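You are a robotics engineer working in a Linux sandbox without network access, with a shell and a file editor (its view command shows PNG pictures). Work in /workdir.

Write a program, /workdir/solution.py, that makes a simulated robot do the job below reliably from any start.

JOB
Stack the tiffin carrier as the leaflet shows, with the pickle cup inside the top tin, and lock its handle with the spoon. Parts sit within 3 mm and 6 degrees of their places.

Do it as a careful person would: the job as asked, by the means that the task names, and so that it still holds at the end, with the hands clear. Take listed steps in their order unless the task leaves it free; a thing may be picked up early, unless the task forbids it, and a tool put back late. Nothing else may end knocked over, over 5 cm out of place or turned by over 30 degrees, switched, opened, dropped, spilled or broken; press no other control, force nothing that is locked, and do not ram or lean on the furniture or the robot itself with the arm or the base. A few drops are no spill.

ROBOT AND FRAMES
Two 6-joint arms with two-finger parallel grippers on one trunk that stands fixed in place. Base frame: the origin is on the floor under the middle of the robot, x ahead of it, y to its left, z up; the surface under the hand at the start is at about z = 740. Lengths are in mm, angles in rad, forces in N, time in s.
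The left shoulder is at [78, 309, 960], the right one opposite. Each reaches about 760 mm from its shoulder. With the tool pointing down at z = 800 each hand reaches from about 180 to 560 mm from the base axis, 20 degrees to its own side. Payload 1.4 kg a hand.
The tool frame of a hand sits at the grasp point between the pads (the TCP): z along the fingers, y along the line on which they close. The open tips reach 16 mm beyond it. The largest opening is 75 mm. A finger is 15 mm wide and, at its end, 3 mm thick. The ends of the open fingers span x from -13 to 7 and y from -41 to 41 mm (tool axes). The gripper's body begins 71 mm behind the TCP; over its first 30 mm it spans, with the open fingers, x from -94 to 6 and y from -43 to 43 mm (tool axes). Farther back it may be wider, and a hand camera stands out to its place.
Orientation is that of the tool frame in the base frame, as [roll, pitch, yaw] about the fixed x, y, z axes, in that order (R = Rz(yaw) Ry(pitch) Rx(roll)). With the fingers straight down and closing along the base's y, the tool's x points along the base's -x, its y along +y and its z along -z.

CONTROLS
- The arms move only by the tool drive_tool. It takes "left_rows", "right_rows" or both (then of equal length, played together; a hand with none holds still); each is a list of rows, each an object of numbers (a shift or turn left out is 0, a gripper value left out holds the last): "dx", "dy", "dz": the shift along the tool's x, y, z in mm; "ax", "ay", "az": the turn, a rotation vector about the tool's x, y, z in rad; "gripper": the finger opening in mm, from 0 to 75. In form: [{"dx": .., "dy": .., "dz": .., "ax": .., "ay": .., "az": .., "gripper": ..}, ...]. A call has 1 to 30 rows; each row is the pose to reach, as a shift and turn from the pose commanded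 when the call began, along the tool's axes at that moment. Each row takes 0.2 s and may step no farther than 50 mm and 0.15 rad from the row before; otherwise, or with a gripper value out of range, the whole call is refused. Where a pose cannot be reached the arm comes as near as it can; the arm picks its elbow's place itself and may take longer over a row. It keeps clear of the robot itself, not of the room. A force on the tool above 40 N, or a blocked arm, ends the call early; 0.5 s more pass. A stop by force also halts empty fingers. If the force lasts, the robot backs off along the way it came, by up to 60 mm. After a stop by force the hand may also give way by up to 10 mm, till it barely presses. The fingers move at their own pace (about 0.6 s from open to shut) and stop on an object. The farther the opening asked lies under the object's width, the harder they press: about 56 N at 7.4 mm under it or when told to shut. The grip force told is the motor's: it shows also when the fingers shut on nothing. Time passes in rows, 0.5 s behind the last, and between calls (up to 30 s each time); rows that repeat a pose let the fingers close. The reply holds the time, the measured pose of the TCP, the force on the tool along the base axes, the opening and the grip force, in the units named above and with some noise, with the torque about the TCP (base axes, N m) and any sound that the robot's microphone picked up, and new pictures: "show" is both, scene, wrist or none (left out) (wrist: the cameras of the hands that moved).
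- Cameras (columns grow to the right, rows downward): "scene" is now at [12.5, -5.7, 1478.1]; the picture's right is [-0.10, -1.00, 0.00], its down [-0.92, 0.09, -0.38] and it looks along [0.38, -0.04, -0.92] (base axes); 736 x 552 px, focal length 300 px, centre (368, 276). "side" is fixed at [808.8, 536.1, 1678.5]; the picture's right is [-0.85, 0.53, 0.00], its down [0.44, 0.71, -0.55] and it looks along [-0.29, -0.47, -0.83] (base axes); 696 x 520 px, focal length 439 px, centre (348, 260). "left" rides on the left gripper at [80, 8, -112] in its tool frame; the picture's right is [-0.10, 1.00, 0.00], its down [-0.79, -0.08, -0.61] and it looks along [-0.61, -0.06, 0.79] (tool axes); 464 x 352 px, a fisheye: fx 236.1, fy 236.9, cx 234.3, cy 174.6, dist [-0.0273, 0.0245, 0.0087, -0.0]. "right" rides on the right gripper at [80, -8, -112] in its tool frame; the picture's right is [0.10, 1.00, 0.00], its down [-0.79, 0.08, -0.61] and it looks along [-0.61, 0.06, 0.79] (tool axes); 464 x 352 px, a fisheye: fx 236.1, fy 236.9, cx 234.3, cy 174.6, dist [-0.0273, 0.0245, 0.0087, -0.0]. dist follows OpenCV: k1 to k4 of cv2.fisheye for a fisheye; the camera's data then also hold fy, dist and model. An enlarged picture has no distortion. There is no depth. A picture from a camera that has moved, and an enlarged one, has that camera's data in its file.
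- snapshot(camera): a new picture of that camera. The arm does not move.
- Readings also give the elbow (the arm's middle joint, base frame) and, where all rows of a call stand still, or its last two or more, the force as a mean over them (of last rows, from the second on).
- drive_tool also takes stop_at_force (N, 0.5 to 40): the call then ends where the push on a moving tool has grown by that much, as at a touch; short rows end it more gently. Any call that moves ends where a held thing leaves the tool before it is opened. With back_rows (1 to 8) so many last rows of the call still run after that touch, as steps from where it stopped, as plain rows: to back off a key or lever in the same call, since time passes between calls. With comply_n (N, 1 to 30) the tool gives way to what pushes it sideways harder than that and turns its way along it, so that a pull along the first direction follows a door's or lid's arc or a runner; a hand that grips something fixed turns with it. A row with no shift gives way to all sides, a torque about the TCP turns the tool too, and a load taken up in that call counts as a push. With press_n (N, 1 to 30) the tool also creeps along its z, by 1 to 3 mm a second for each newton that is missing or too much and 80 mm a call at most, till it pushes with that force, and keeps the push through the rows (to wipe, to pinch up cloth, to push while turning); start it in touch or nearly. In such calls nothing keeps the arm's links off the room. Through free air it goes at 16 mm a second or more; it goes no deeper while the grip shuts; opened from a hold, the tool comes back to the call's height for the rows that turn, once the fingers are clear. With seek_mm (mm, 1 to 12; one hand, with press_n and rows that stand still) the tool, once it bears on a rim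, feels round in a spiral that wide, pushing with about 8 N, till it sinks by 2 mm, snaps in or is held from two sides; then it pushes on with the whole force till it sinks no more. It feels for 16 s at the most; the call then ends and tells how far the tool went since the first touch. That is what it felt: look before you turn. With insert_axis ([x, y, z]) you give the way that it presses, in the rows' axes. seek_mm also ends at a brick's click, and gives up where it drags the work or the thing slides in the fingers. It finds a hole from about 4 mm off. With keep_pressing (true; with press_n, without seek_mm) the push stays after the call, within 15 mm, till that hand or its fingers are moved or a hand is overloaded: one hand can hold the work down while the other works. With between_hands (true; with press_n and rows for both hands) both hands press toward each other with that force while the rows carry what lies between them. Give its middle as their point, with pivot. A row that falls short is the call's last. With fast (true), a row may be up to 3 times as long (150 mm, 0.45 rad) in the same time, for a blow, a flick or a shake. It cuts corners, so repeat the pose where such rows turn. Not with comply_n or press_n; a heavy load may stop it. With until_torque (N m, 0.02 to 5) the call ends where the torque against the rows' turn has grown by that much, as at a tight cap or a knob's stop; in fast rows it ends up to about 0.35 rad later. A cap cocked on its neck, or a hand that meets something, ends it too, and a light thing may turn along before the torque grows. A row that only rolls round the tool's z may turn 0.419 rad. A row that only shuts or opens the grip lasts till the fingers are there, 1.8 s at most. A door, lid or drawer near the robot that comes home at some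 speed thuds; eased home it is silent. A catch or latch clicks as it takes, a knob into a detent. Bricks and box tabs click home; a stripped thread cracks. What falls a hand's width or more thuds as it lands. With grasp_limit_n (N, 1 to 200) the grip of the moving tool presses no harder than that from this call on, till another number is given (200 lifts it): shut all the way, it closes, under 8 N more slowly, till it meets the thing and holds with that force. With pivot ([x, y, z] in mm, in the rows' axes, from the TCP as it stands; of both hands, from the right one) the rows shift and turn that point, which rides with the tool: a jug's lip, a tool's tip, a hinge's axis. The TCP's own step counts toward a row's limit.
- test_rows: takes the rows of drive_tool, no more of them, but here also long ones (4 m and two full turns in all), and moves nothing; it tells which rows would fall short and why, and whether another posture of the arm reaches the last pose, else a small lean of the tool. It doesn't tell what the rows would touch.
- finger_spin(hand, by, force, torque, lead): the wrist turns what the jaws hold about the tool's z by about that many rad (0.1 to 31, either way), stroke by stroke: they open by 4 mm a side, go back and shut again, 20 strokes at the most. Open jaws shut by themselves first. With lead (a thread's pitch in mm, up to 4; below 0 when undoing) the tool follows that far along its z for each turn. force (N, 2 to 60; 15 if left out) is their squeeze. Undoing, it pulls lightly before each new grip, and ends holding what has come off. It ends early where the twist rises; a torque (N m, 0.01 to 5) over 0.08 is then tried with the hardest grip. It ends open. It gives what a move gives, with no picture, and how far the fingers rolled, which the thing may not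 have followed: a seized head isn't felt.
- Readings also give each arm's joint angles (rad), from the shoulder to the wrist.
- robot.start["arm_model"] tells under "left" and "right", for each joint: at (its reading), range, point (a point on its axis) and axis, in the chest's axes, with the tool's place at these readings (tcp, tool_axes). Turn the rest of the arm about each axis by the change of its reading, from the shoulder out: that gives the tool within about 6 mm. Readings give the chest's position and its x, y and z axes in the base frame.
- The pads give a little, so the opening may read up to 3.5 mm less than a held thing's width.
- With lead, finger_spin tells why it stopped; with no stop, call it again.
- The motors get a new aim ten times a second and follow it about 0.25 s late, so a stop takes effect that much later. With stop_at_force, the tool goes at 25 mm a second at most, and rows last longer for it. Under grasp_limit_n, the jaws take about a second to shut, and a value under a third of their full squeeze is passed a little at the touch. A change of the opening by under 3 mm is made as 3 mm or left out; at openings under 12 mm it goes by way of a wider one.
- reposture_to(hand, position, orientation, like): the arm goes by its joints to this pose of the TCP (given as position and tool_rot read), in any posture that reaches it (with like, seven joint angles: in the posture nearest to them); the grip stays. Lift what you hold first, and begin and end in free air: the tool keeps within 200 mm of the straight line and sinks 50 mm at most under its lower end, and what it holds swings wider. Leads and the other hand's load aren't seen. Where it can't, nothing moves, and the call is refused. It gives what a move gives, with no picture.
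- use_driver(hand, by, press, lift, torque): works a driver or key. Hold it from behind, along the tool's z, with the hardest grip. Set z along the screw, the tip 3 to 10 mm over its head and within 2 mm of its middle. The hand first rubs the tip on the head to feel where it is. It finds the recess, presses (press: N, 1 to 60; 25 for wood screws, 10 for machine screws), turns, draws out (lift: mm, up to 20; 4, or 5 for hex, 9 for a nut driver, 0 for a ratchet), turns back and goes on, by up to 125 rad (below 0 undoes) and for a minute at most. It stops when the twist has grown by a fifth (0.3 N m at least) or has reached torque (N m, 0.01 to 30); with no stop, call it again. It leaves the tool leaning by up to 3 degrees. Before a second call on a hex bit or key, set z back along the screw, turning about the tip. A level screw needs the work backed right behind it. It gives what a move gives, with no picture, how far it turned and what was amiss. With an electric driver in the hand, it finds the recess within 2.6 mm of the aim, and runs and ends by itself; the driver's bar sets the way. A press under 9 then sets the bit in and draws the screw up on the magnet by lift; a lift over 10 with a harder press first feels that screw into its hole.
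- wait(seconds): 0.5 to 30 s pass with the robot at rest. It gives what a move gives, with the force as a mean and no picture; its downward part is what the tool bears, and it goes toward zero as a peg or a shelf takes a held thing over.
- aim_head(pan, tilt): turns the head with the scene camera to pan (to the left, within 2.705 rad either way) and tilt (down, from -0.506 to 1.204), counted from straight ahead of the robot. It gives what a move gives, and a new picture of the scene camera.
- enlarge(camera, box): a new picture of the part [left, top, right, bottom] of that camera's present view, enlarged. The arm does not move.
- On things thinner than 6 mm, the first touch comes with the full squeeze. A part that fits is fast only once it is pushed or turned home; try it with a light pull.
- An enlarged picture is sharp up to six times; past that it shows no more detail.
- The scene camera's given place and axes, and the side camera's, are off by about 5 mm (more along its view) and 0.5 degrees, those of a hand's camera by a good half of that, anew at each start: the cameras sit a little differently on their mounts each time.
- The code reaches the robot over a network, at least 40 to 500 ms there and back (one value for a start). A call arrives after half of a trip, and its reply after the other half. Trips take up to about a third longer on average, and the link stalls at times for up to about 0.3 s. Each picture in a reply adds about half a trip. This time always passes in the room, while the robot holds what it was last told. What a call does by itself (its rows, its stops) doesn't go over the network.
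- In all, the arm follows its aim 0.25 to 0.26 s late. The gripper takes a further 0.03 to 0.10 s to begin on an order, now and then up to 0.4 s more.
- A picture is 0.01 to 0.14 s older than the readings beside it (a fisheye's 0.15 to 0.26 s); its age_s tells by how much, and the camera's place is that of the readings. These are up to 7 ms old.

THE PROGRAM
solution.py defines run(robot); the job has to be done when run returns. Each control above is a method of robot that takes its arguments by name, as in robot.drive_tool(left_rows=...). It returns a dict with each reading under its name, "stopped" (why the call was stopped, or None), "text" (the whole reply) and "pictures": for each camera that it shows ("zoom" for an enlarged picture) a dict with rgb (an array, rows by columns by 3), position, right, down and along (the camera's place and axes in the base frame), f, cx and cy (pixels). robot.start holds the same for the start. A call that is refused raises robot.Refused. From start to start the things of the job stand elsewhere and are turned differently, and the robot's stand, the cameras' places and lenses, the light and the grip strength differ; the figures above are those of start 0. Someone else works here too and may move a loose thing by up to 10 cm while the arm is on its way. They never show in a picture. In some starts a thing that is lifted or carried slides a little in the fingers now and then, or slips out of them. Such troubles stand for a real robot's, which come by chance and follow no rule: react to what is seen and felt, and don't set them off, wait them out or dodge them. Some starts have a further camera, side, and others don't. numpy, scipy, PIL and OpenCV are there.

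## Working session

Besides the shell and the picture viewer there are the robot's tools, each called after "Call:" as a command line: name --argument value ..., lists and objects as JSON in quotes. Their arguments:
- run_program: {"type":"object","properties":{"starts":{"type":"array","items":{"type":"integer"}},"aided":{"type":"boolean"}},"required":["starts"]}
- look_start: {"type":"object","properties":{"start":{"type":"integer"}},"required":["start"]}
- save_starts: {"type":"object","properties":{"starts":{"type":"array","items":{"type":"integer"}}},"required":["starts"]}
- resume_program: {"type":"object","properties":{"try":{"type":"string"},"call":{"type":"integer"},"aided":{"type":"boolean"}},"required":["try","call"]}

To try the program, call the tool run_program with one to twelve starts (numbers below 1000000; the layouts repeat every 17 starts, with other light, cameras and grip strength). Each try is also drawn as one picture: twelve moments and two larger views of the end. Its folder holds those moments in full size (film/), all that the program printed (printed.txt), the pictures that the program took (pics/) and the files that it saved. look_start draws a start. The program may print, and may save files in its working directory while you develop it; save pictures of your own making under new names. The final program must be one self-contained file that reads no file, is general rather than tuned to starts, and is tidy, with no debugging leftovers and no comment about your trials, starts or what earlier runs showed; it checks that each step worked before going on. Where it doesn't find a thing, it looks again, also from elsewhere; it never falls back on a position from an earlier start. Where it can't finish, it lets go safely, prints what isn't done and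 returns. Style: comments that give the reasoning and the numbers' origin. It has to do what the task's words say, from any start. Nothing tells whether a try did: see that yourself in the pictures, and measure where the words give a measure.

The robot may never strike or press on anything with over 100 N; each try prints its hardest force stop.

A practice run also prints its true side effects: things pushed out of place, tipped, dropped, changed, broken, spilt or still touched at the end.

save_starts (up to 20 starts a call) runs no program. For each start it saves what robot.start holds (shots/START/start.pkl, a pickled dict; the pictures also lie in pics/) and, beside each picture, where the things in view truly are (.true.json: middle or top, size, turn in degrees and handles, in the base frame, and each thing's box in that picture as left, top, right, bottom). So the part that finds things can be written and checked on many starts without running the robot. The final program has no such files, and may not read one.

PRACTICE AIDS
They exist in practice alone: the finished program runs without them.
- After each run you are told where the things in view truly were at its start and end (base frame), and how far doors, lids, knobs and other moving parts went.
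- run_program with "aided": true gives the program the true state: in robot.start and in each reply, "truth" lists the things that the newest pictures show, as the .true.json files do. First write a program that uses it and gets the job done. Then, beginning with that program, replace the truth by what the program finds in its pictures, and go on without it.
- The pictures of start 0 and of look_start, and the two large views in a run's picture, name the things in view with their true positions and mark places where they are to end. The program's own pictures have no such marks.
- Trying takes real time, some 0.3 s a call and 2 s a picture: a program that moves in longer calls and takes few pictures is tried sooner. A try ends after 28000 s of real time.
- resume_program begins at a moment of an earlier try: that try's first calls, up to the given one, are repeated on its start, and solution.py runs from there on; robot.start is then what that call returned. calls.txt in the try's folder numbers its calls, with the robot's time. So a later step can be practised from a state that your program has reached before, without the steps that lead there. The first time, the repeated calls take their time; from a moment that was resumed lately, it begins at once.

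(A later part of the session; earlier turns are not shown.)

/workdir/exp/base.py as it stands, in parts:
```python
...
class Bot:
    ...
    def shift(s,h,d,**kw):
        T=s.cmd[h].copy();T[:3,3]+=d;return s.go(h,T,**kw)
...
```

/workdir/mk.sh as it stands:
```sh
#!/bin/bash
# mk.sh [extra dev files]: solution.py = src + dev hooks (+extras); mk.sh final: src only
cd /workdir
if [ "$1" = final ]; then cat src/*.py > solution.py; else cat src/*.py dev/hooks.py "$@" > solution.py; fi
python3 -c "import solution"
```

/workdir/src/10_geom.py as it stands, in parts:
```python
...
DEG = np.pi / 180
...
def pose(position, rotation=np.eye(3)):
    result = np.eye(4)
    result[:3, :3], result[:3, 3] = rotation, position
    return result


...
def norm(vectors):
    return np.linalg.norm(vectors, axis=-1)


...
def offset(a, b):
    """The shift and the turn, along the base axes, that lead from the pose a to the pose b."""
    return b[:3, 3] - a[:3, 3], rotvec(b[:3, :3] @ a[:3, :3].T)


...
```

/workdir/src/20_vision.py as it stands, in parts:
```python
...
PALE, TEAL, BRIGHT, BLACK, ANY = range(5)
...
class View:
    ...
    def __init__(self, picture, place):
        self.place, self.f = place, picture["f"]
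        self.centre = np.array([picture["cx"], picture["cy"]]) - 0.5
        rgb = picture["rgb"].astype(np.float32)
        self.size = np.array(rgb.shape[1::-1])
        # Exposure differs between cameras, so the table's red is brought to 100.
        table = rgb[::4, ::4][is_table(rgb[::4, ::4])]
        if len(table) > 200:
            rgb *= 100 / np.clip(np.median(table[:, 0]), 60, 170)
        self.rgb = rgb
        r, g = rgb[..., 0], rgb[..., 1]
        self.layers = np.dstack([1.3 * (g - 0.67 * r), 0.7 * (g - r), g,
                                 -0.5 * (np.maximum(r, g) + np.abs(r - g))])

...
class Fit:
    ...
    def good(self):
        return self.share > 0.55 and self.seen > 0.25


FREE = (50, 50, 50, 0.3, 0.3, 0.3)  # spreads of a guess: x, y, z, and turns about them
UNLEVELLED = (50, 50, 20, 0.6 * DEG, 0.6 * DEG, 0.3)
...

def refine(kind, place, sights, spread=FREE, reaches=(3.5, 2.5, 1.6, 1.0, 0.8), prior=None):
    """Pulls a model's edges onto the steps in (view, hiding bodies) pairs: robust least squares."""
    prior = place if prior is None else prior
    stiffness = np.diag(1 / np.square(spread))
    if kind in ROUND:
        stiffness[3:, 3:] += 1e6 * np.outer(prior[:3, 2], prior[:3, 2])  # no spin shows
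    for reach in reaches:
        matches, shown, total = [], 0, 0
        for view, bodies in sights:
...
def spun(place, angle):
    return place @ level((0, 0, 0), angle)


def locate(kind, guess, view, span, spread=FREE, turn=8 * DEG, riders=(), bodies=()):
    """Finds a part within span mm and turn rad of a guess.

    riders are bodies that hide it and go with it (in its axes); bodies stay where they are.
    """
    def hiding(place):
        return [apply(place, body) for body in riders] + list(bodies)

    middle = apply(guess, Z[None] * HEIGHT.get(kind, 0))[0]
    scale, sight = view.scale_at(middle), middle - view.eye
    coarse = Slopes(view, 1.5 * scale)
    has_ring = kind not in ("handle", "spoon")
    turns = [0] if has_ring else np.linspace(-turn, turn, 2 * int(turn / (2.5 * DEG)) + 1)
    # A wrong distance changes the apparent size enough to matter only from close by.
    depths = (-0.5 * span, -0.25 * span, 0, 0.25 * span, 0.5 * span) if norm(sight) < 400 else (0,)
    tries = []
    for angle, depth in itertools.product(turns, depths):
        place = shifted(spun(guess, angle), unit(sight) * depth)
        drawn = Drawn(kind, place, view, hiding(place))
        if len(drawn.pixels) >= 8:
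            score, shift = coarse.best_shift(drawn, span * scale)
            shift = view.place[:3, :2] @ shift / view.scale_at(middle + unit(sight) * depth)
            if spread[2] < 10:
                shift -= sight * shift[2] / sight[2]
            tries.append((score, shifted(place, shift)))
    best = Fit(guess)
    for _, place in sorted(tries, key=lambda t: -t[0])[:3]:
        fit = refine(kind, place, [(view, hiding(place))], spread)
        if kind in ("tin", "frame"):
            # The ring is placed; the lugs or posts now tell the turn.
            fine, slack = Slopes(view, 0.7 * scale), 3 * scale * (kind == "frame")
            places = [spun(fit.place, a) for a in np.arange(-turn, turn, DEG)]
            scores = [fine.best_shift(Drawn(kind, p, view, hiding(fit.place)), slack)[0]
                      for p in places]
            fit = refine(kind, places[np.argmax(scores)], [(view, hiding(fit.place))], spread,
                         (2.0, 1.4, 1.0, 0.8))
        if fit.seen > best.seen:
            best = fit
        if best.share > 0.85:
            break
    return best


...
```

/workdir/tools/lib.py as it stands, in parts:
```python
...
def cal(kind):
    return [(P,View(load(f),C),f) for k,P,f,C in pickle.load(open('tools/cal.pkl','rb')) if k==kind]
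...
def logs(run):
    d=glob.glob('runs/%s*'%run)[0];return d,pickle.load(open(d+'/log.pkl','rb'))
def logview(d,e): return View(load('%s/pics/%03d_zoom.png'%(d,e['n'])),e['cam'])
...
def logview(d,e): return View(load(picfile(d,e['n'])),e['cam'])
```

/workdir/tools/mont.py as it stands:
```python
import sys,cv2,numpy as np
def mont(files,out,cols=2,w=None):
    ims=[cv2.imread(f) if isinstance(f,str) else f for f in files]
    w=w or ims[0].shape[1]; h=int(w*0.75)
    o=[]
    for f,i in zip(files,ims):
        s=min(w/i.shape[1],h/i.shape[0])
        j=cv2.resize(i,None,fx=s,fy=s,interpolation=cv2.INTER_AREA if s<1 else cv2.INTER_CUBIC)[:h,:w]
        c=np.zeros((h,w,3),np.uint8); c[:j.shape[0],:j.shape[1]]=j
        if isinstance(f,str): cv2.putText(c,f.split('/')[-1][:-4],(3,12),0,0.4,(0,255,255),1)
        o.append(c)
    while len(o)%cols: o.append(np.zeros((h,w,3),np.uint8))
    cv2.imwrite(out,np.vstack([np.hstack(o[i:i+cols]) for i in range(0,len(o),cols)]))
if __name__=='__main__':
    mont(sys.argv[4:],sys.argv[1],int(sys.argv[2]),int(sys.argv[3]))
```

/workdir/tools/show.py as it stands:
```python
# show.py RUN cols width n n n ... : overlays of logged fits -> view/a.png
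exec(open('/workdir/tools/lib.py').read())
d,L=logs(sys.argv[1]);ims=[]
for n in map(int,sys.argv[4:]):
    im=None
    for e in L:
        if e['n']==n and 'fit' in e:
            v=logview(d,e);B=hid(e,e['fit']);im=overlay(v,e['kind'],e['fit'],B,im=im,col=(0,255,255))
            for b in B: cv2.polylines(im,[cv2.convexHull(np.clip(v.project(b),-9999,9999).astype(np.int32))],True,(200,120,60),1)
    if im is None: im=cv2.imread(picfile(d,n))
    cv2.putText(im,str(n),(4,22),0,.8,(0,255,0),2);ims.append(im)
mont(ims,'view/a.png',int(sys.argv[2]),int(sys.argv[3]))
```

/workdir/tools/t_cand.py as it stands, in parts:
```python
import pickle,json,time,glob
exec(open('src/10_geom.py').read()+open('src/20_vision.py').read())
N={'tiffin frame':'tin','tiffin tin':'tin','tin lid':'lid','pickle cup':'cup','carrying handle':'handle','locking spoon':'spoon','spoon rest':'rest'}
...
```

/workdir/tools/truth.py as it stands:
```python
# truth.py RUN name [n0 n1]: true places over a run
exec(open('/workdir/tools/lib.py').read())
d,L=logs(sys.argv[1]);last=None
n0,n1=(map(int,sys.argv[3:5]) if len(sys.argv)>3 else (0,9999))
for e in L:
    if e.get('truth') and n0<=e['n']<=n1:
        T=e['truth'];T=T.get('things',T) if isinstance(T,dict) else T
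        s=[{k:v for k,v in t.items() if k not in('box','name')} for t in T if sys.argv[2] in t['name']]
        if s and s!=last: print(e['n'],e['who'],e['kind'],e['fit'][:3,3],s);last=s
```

```bash
cd /workdir
grep -n -B12 -A6 '!!' runs/015_start3/printed.txt | cut -c1-165 | head -50; grep -n TAKE runs/015_start3/printed.txt | cut -c1-120
```

```text
17-TAKE 23 t=9 handle right [337.3  68.2 740. ] -> [ 306. -394.  740.] lean 10 cost 0.3 across
18-   25 sight_part  handle sh 0.81/0.81 at [335.2  74.5 744.6] tilt 0.9 yaw 94 d [-2.2  6.3  4.6] r [0.  0.9 3.9] F [-2 -4 -1]
19-   27 sight_part  handle sh 0.84/0.84 at [337.8  68.4 739.7] tilt 0.3 yaw 90 d [ 0.5  0.1 -0.3] r [ 0.2  0.3 -0. ] F [-3 -4  0]
20-   32 sight_part  handle sh 0.84/0.82 at [335.4  69.1 740.1] tilt 0.2 yaw 90 d [-1.9  0.9  0.1] r [-0.1 -0.1  0. ] F [0 1 0]
21-   35 sight_part  handle sh 0.87/0.84 at [337.7  68.1 740.3] tilt 0.2 yaw 90 d [ 0.4 -0.2  0.3] r [ 0.1  0.1 -0. ] F [-1  0  0]
22-   grip 36 0 -> 17.0 shift [ 1.  -6.3 -4.9] skew [-0.2 -1.2 -3.8] sag [ 0.5 -1.4 -3.5  1.7 -0.6  1.1] F [-2.3 -2.4  0.4]
23-   38 sight_load  handle sh 0.83/0.63 at [337.3  67.3 764. ] tilt 1.3 yaw 90 d [ 0.4  0.  -0.5] r [ 0.   0.8 -0.1] F [ 0  0 -2]
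24-     in hand off [-0.3  0.   0.6] [-0.   0.8  0.1]
25-   40 sight_load  handle sh 0.92/0.69 at [ 305.5 -394.4  773.5] tilt 0.2 yaw 90 d [ 0.1 -0.  -0.1] r [ 0.1 -0.   0.1] F [0 0 1]
26-     in hand off [-0.3  0.   0.7] [-0.1  0.8 -0. ]
27-   41 watch       handle sh 0.86/0.71 at [ 309.9 -393.6  771.8] tilt 3.5 yaw 86 d [ 4.5  0.8 -1.7] r [ 1.9 -3.2 -3.6] F [0 0 1]
28-   43 watch       handle sh 0.58/0.45 at [ 282.1 -362.   807.7] tilt 8.7 yaw 93 d [-25.1  31.4  58.1] r [ 7.9 -3.3  2.3] F [-1 -1  2]
29:   !! 44 stopped in row 12 (right hand): the force on the tool passed its limit at 42 N (the readings are from after the stop); the commanded pose is now the meas
30-Trying again: the right arm was stopped: stopped in row 12 (right hand): the force on the tool passed its limit at 42 N (the readings are from after the stop); th
31-   grip 48 38 -> 38.1 shift [-0.  0.  0.] skew [ 0. -0. -0.] sag [ 0.1 -0.4 -0.9  0.4 -0.2  0.3] F [-0.2 -0.8  1.9]
32-   52 examine     frame  sh 0.77/0.77 at [520.   79.2 740. ] tilt 0.0 yaw 7 d [-0.5 -0.2  0. ] r [ 0. -0.  0.] F [ 0 -1  0]
33-   53 examine     lid    sh 1.00/1.00 at [347.8 225.2 740.1] tilt 0.0 yaw 0 d [-3.2 -1.8  0.1] r [ 0. -0.  0.] F [ 0 -1  0]
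34-   54 examine     lid    sh 0.96/0.96 at [ 425.4 -285.3  740. ] tilt 0.0 yaw -0 d [-0.6  0.7 -0. ] r [ 0. -0. -0.] F [ 0 -1  0]
35-   55 examine     lid    sh 0.96/0.96 at [427.6 -94.9 740. ] tilt 0.0 yaw 0 d [-1.4  2.1  0. ] r [ 0. -0.  0.] F [ 0 -1  0]
--
46-   77 sight_part  handle sh 0.75/0.71 at [343.9 -68.8 739.9] tilt 0.2 yaw 74 d [-0.7  0.1 -0.1] r [-0.   0.2  0.1] F [-1 -1  0]
47-   grip 78 0 -> 17.0 shift [ 2.7 -4.1 -1.4] skew [-0.3 -0.7 -4.1] sag [  2.8 -27.8  -4.4  26.5  24.1  -2.2] F [ 0.2  0.8 -0.5]
48-   80 sight_load  handle sh 0.86/0.65 at [342.  -69.  767.8] tilt 0.5 yaw 74 d [-0.7  0.4  0.4] r [ 0.1  0.4 -0. ] F [ 1  0 -2]
49-     in hand off [ 0.7  0.2 -0.4] [-0.   0.4  0. ]
50-   82 sight_load  handle sh 0.94/0.71 at [ 311.5 -395.5  770.4] tilt 0.9 yaw 90 d [-0.   0.  -0.1] r [ 0.1  0.5 -0. ] F [1 1 0]
51-     in hand off [ 0.8  0.2 -0.3] [-0.1  0.9  0.1]
52-   83 watch       handle sh 0.81/0.70 at [ 315.9 -394.6  768.9] tilt 3.2 yaw 86 d [ 4.4  1.  -1.6] r [ 1.6 -2.5 -3.5] F [1 1 0]
53-   88 watch       handle sh 0.61/0.48 at [ 286.  -366.5  800.4] tilt 8.1 yaw 93 d [-21.5  27.7  51.9] r [ 7.  -3.7  2.5] F [-1  0 -1]
54-   93 watch       handle sh 0.84/0.72 at [ 313.7 -402.   738.1] tilt 0.4 yaw 89 d [ 27.8 -23.4 -48.3] r [-3.2 -4.9 -2.1] F [ 2  3 31]
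55-   98 watch       handle sh 0.61/0.51 at [ 295.2 -390.1  759.5] tilt 1.6 yaw 90 d [-6.2  7.2 14.1] r [ 1.9 -2.   0.6] F [-3  1  0]
56-  103 watch       handle sh 0.60/0.52 at [ 305.1 -401.2  740.9] tilt 4.1 yaw 89 d [  5.6  -9.5 -16.2] r [-2.7  2.2 -1.1] F [0 1 8]
57-Trying again: the handle doesn't line up with its place
58:   !! 106 stopped in row 12 (right hand): the force on the tool changed by as much as was asked; the commanded pose now lies on the row's line, as far along as th
59-   grip 107 38 -> 38.4 shift [ 0.1 -0.  -0.1] skew [ 0.3 -0.7 -0.2] sag [ 0.9  3.3  5.7 -0.1 -1.  -5.3] F [-1.4 -0.4  0.2]
60-  111 examine     frame  sh 0.77/0.77 at [520.   79.2 740. ] tilt 0.0 yaw 7 d [-0. -0.  0.] r [ 0. -0.  0.] F [ 1  0 -2]
61-  112 examine     lid    sh 0.96/0.96 at [ 428.1 -114.1  740.1] tilt 0.0 yaw 0 d [-3.9  0.9  0.1] r [ 0. -0.  0.] F [ 1  0 -2]
62-  113 examine     lid    sh 1.00/1.00 at [347.8 225.2 740.1] tilt 0.0 yaw 0 d [-3.2 -1.8  0.1] r [ 0. -0.  0.] F [ 1  0 -2]
63-  114 examine     lid    sh 0.97/0.97 at [ 425.4 -285.3  740. ] tilt 0.0 yaw -0 d [-0.6  0.7 -0. ] r [ 0. -0. -0.] F [ 1  0 -2]
64-  115 examine     tin    sh 0.96/0.96 at [524.7 291.9 740. ] tilt 0.0 yaw 65 d [-0.3 -1.1  0. ] r [-0.  -0.  64.6] F [ 1  0 -2]
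17:TAKE 23 t=9 handle right [337.3  68.2 740. ] -> [ 306. -394.  740.] lean 10 cost 0.3 across
42:TAKE 61 t=84 handle right [344.5 -69.  740. ] -> [ 306. -394.  740.] lean 0 cost 0.2 across
70:TAKE 120 t=199 handle right [339.9 -74.8 740. ] -> [ 306. -394.  740.] lean 0 cost 0.2 across
83:TAKE 146 t=256 frame left [520.   79.2 740. ] -> [380.  40. 740.] lean 30 cost 0.9 1
99:TAKE 180 t=326 tin left [466.9 492.9 740. ] -> [379.7  38.8 743.6] lean 20 cost 2.5 (np.float64(1.7453292519943295), 
```

```bash
cd /workdir && python3 tools/truth.py 015_start3 handle 40 70 | cut -c1-220; sed -n 43,52p runs/015_start3/calls.txt | tr '\n' ';'; sed -n 29p runs/015_start3/printed.txt; sed -n 58p runs/015_start3/printed.txt; sed -n 36,45p runs/015_start3/printed.txt | cut -c1-150; python3 tools/show.py 015_start3 2 600 41 43
```

```text
40 sight_load handle [ 305.5 -394.4  773.5] [{'centre': [305.0, -391.0, 797.0], 'size': [142.0, 64.0, 46.0], 'yaw': -94.0, 'tilt': 3, 'foot_top_z': [771.0, 824.0]}]
43 watch handle [ 282.1 -362.   807.7] [{'centre': [303.0, -391.0, 775.0], 'size': [142.0, 64.0, 46.0], 'yaw': -90.0, 'tilt': 0, 'foot_top_z': [752.0, 798.0]}]
52 examine frame [520.   79.2 740. ] [{'centre': [342.0, -67.0, 763.0], 'size': [142.0, 64.0, 46.0], 'yaw': -106.0, 'tilt': 0, 'foot_top_z': [740.0, 786.0]}]
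43 60.4 s enlarge;44 63.9 s drive_tool;45 66.2 s drive_tool;46 72.1 s drive_tool;47 75.5 s drive_tool;48 77.1 s drive_tool;49 79.1 s drive_tool;50 84.3 s drive_tool;51 84.6 s snapshot;52 85.0 s enlarge;   !! 44 stopped in row 12 (right hand): the force on the tool passed its limit at 42 N (the readings are from after the stop); the commanded pose is now the measured one [] time: 63.9 left_position: [147.7, 479.3, 989.5] left_tool_rot: [-3.14, -0.005, -2.03] left_wrist_force: [0.1, 0.3, -0.8] left_ft_torque: [-0.04, -0.02, 0.0] left_opening: 75.0 left_grasp_force: 0.1 le
   !! 106 stopped in row 12 (right hand): the force on the tool changed by as much as was asked; the commanded pose now lies on the row's line, as far along as the tool got [] time: 190.9 left_position: [147.7, 479.3, 989.5] left_tool_rot: [-3.14, -0.005, -2.03] left_wrist_force: [-0.3, 0.0, 0.0] left_ft_torque: [-0.02, -0.01, 0.01] left_opening: 75.0 left_grasp_force: 0.1 
   56 examine     tin    sh 0.97/0.97 at [524.7 292.  740. ] tilt 0.0 yaw 65 d [-0.3 -1.   0. ] r [-0.  -0.  64.6] F [ 0 -1  0]
   57 examine     tin    sh 0.96/0.96 at [466.9 493.  740. ] tilt 0.0 yaw 69 d [-1.1 -1.   0. ] r [-0.  -0.  69.4] F [ 0 -1  0]
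   58 examine     tin    sh 0.92/0.92 at [657.7 -93.2 740. ] tilt 0.0 yaw -10 d [0.7 0.8 0. ] r [  0.  -0. -10.] F [ 0 -1  0]
   59 examine     handle sh 0.83/0.83 at [344.5 -69.  740. ] tilt 0.0 yaw 74 d [-0.5 -2.   0. ] r [ 0.   0.  -1.4] F [ 0 -1  0]
   60 examine     cup    sh 1.00/1.00 at [294.7 450.9 740. ] tilt 0.0 yaw 0 d [0.7 1.9 0. ] r [ 0. -0.  0.] F [ 0 -1  0]
   61 examine     spoon  sh 0.75/0.75 at [247.4  35.1 760. ] tilt 0.0 yaw -95 d [1.4 0.1 0. ] r [-0.  -0.   0.1] F [ 0 -1  0]
TAKE 61 t=84 handle right [344.5 -69.  740. ] -> [ 306. -394.  740.] lean 0 cost 0.2 across
   63 sight_part  handle sh 0.72/0.72 at [339.6 -65.6 740.4] tilt 0.4 yaw 78 d [-4.9  3.4  0.4] r [0.1 0.4 4.2] F [-6 -3  0]
   68 sight_part  handle sh 0.75/0.73 at [345.7 -68.1 740.8] tilt 0.5 yaw 74 d [1.2 0.8 0.8] r [ 0.3  0.4 -0.1] F [-1 -1  1]
   72 sight_part  handle sh 0.76/0.74 at [344.9 -68.9 740.3] tilt 0.2 yaw 74 d [0.3 0.  0.3] r [-0.  -0.2  0. ] F [0 0 0]
```

View /workdir/view/a.png

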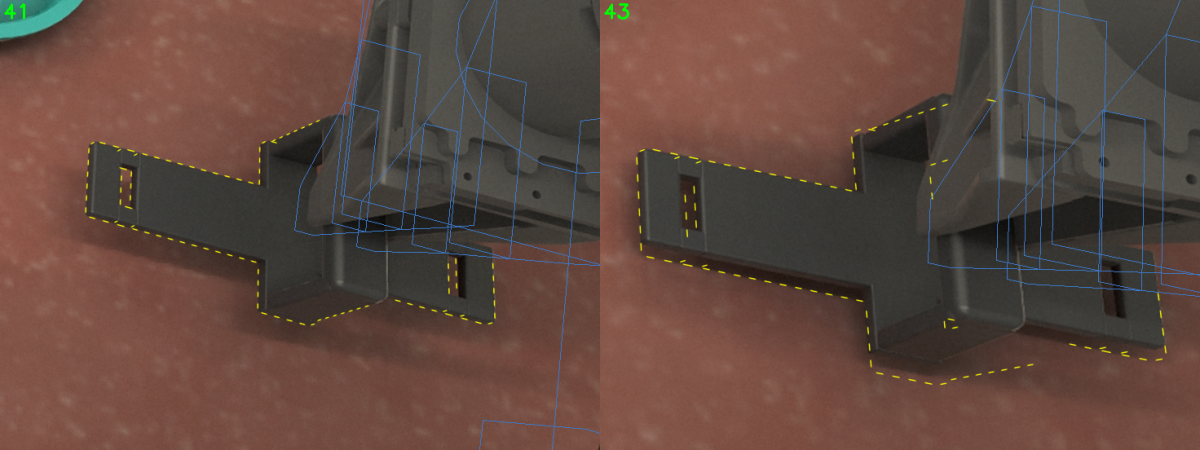

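```bash
cd /workdir && cat > exp/peek.py <<'E'
def _run(robot):
    r = robot.drive_tool(left_rows=[{}], show='scene')
    print({k: v for k, v in r.items() if 'position' in k or 'rot' in k or 'opening' in k}, [t for t in r['truth'] if 'handle' in t['name']])
E
./mk.sh exp/peek.py
```

```text
(no output)
```

Call:
resume_program --try "015_start3" --call 49 --aided true

```text
start 3: the program ran to its end; ended at 80 s after 1 calls; force stops 1, the hardest at 42 N; side effects: none; picture: runs/019_start3/film.png
truly, at the start (base frame, mm): tiffin frame middle [517.0, 80.0, 829.0], turned 7.0 degrees; tiffin tin middle [523.0, 293.0, 764.0], turned -115.0 degrees; tin lid middle [345.0, 227.0, 750.0], turned 165.0 degrees; tiffin tin middle [655.0, -92.0, 764.0], turned 170.0 degrees; tin lid middle [423.0, -92.0, 750.0], turned 45.0 degrees; tiffin tin middle [466.0, 494.0, 764.0], turned 69.0 degrees; tin lid middle [422.0, -283.0, 750.0], turned 75.0 degrees; pickle cup middle [293.0, 452.0, 752.0], turned -162.0 degrees; carrying handle middle [335.0, 70.0, 763.0], turned -90.0 degrees; locking spoon middle [244.0, 38.0, 761.0], turned -95.0 degrees; spoon rest middle [245.0, 43.0, 752.0], turned -95.0 degrees
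truly, at the end (base frame, mm): tiffin frame middle [517.0, 80.0, 829.0], turned 7.0 degrees; tiffin tin middle [523.0, 293.0, 764.0], turned -115.0 degrees; tin lid middle [345.0, 227.0, 750.0], turned 165.0 degrees; tiffin tin middle [655.0, -92.0, 764.0], turned 170.0 degrees; tin lid middle [423.0, -92.0, 750.0], turned 45.0 degrees; tiffin tin middle [466.0, 494.0, 764.0], turned 69.0 degrees; tin lid middle [422.0, -283.0, 750.0], turned 75.0 degrees; pickle cup middle [293.0, 452.0, 752.0], turned -162.0 degrees; carrying handle middle [339.0, 65.0, 763.0], turned -94.0 degrees; locking spoon middle [244.0, 38.0, 761.0], turned -95.0 degrees; spoon rest middle [245.0, 43.0, 752.0], turned -95.0 degrees
{'left_position': [147.7, 479.4, 989.5], 'left_tool_rot': [-3.14, -0.005, -2.03], 'left_opening': 75.0, 'right_position': [335.0, 63.4, 791.8], 'right_tool_rot': [-3.112, 0.199, -3.131], 'right_opening': 38.1, 'chest position': [0.1, 0.2, 959.9]} [{'name': 'carrying handle', 'centre': [339.0, 65.0, 763.0], 'size': [142.0, 64.0, 46.0], 'yaw': -94.0, 'tilt': 0, 'foot_top_z': [740.0, 786.0]}]
END calls 1 t=80 cpu 0
```

```bash
cd /workdir && cat > exp/peek.py <<'E'
def _run(robot):
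    print([l for l in robot.start['text'].split('\n') if not l.startswith(('left', 'chest', 'head'))])
E
./mk.sh exp/peek.py; sed -n 44,51p runs/019_start3/calls.txt | tr '\n' ';'; head -5 runs/019_start3/calls.txt;  head -5 runs/015_start3/calls.txt
```

```text
44 63.9 s drive_tool;45 66.2 s drive_tool;46 72.1 s drive_tool;47 75.5 s drive_tool;48 77.1 s drive_tool;49 79.1 s drive_tool;50 80.1 s drive_tool;1 0.2 s snapshot
2 0.6 s snapshot
3 1.0 s snapshot
4 1.4 s snapshot
5 1.9 s enlarge
1 0.2 s snapshot
2 0.6 s snapshot
3 1.0 s snapshot
4 1.4 s snapshot
5 1.9 s enlarge
```

Call:
resume_program --try "015_start3" --call 49

```text
start 3: the program ran to its end; ended at 79 s after 0 calls; force stops 0; side effects: none; picture: runs/020_start3/film.png
truly, at the start (base frame, mm): tiffin frame middle [517.0, 80.0, 829.0], turned 7.0 degrees; tiffin tin middle [523.0, 293.0, 764.0], turned -115.0 degrees; tin lid middle [345.0, 227.0, 750.0], turned 165.0 degrees; tiffin tin middle [655.0, -92.0, 764.0], turned 170.0 degrees; tin lid middle [423.0, -92.0, 750.0], turned 45.0 degrees; tiffin tin middle [466.0, 494.0, 764.0], turned 69.0 degrees; tin lid middle [422.0, -283.0, 750.0], turned 75.0 degrees; pickle cup middle [293.0, 452.0, 752.0], turned -162.0 degrees; carrying handle middle [335.0, 70.0, 763.0], turned -90.0 degrees; locking spoon middle [244.0, 38.0, 761.0], turned -95.0 degrees; spoon rest middle [245.0, 43.0, 752.0], turned -95.0 degrees
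truly, at the end (base frame, mm): tiffin frame middle [517.0, 80.0, 829.0], turned 7.0 degrees; tiffin tin middle [523.0, 293.0, 764.0], turned -115.0 degrees; tin lid middle [345.0, 227.0, 750.0], turned 165.0 degrees; tiffin tin middle [655.0, -92.0, 764.0], turned 170.0 degrees; tin lid middle [423.0, -92.0, 750.0], turned 45.0 degrees; tiffin tin middle [466.0, 494.0, 764.0], turned 69.0 degrees; tin lid middle [422.0, -283.0, 750.0], turned 75.0 degrees; pickle cup middle [293.0, 452.0, 752.0], turned -162.0 degrees; carrying handle middle [339.0, 65.0, 763.0], turned -94.0 degrees; locking spoon middle [244.0, 38.0, 761.0], turned -95.0 degrees; spoon rest middle [245.0, 43.0, 752.0], turned -95.0 degrees
['time: 79.1', 'right_position: [334.9, 63.3, 791.8]', 'right_tool_rot: [-3.112, 0.199, -3.131]', 'right_wrist_force: [0.2, 1.2, -2.1]', 'right_ft_torque: [-0.01, 0.0, 0.04]', 'right_opening: 38.1', 'right_grasp_force: 0.1', 'right_joint angles: [0.911, 0.878, 0.0, 1.304, 0.859, 1.745, 0.895]', 'right_elbow: [197.0, -123.0, 1129.0]', "right joints allow a turn about the tool's z of: [1.047, -2.967]", 'stops so far: 1, the hardest at 42 N']
END calls 0 t=0 cpu 0
```

```bash
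cd /workdir
python3 - <<'E'
exec(open('/workdir/tools/lib.py').read())
import types
def relayer(v,a,b):
    r,g=v.rgb[...,0],v.rgb[...,1];m=np.maximum(r,g)
    if a: v.layers[...,BLACK]=-(a*m+b*np.abs(r-g)/(m+10))
d,L=logs('015_start3')
E=[e for e in L if e.get('kind') in('handle','fingers') and e['n'] in (5,7,21,25,27,35,38,41,43,63,83,88,93,98)]
C=cal('handle')
for a,b in((0,0),(.35,60),(.25,90),(.3,120)):
    o=[]
    for e in E:
        v=logview(d,e);relayer(v,a,b)
        f=locate(e['kind'],e['guess'],v,*e['a'],**e['k']);o.append('%d:%.2f/%.0f'%(e['n'],f.share,f.place[2,3]))
    R=[]
    for P,v,_ in C:
        relayer(v,a,b);f=refine('handle',P,[(v,[])]);R.append([f.share,*offset(P,f.place)[0]])
    print(a,b,' '.join(o),np.round(np.mean(R,0),2).tolist(),np.round(np.std(R,0),2).tolist())
E
```

```text
0 0 5:0.99/1006 7:0.96/967 21:0.84/745 25:0.81/745 27:0.84/740 35:0.87/740 38:0.83/764 41:0.86/772 43:0.58/808 63:0.72/740 83:0.81/769 88:0.61/800 93:0.84/738 98:0.61/760 [0.91, -0.35, -0.16, 0.09] [0.04, 0.29, 0.4, 0.72]
0.35 60 5:0.99/1006 7:0.98/967 21:0.89/744 25:0.79/744 27:0.81/739 35:0.81/740 38:0.75/764 41:0.85/771 43:0.50/750 63:0.70/740 83:0.84/768 88:0.53/748 93:0.83/737 98:0.59/757 [0.89, -0.09, -0.07, -0.62] [0.05, 0.38, 0.4, 0.97]
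0.25 90 5:0.98/1006 7:0.97/968 21:0.84/745 25:0.77/744 27:0.82/739 35:0.81/740 38:0.71/764 41:0.86/771 43:0.55/749 63:0.70/740 83:0.86/768 88:0.57/747 93:0.84/737 98:0.59/742 [0.82, -0.06, -0.04, -0.8] [0.07, 0.54, 0.39, 1.33]
0.3 120 5:0.98/1006 7:0.97/968 21:0.84/745 25:0.80/744 27:0.80/739 35:0.80/740 38:0.75/764 41:0.89/771 43:0.69/749 63:0.74/740 83:0.88/767 88:0.70/747 93:0.87/737 98:0.63/742 [0.83, -0.07, -0.06, -0.64] [0.06, 0.59, 0.39, 1.48]
```

```bash
cd /workdir && git status --short | head && python3 - <<'E'
import re
def sub(f,a,b):
    s=open(f).read(); assert s.count(a)==1,(f,a,s.count(a)); open(f,'w').write(s.replace(a,b))
open('tools/sub.py','w').write('''def sub(f,a,b):
    f='/workdir/'+f;s=open(f).read(); assert s.count(a)==1,(f,a,s.count(a)); open(f,'w').write(s.replace(a,b))
def cut(f,a,b,new):
    """replace from the start of a up to (not including) the start of b"""
    f='/workdir/'+f;s=open(f).read(); assert s.count(a)==1,(f,a,s.count(a)); i=s.index(a); j=s.index(b,i) if b else len(s); open(f,'w').write(s[:i]+new+s[j:])
''')
exec(open('tools/sub.py').read())
V='src/20_vision.py'
sub(V,'''        self.layers = np.dstack([1.3 * (g - 0.67 * r), 0.7 * (g - r), g,
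                                 -0.5 * (np.maximum(r, g) + np.abs(r - g))])''',
'''        light = np.maximum(r, g)
        tint = np.abs(r - g) / (light + 10)  # tells a black part from its shadow
        self.layers = np.dstack([1.3 * (g - 0.67 * r), 0.7 * (g - r), g, -0.35 * light - 100 * tint])''')
sub(V,'return self.share > 0.55 and self.seen > 0.25','return self.share > 0.5 and self.seen > 0.22')
cut(V,'FREE = (50, 50, 50','def refine','''def spreads(sideways, height, tilt, turn):
    """How far a guess may be off (mm, degrees): along x, y and z, and about them."""
    return np.array([sideways, sideways, height, tilt * DEG, tilt * DEG, turn * DEG])


FREE = spreads(50, 12, 8, 15)
UNLEVELLED = spreads(50, 12, 0.6, 15)
STANDING = spreads(50, 0.2, 0.01, 15)


''')
sub(V,'def locate(kind, guess, view, span, spread=FREE, turn=8 * DEG, riders=(), bodies=()):','def locate(kind, guess, view, span, spread=FREE, turn=8 * DEG, riders=(), bodies=()):')
sub(V,'''            if spread[2] < 10:
                shift -= sight * shift[2] / sight[2]''','''            if len(depths) == 1:
                shift -= sight * shift[2] / sight[2]''')
sub(V,'''    depths = (-0.5 * span, -0.25 * span, 0, 0.25 * span, 0.5 * span) if norm(sight) < 400 else (0,)''',
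'''    depths = np.linspace(-0.5, 0.5, 5) * span if norm(sight) < 400 and spread[2] > 5 else (0,)''')
sub(V,'''        if fit.seen > best.seen:
            best = fit
        if best.share''','''        # A fit that strays far beyond the guess's spread has caught something else.
        astray = np.abs(np.concatenate(offset(guess, fit.place))) / spread
        if fit.seen > best.seen and astray[2:5].max() < 3.5:
            best = fit
        if best.share''')
sub(V,'''                         (2.0, 1.4, 1.0, 0.8))''','''                         (2.0, 1.4, 1.0, 0.8), prior=pose(place[:3, 3], spun(
                             place, np.arange(-turn, turn, DEG)[np.argmax(scores)])[:3, :3]))''')
E
grep -n "The ring is placed" -B3 -A16 src/20_vision.py
```

```text
366-    for _, place in sorted(tries, key=lambda t: -t[0])[:3]:
367-        fit = refine(kind, place, [(view, hiding(place))], spread)
368-        if kind in ("tin", "frame"):
369:            # The ring is placed; the lugs or posts now tell the turn.
370-            fine, slack = Slopes(view, 0.7 * scale), 3 * scale * (kind == "frame")
371-            places = [spun(fit.place, a) for a in np.arange(-turn, turn, DEG)]
372-            scores = [fine.best_shift(Drawn(kind, p, view, hiding(fit.place)), slack)[0]
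373-                      for p in places]
374-            fit = refine(kind, places[np.argmax(scores)], [(view, hiding(fit.place))], spread,
375-                         (2.0, 1.4, 1.0, 0.8), prior=pose(place[:3, 3], spun(
376-                             place, np.arange(-turn, turn, DEG)[np.argmax(scores)])[:3, :3]))
377-        # A fit that strays far beyond the guess's spread has caught something else.
378-        astray = np.abs(np.concatenate(offset(guess, fit.place))) / spread
379-        if fit.seen > best.seen and astray[2:5].max() < 3.5:
380-            best = fit
381-        if best.share > 0.85:
382-            break
383-    return best
384-
385-bash: git: command not found
```

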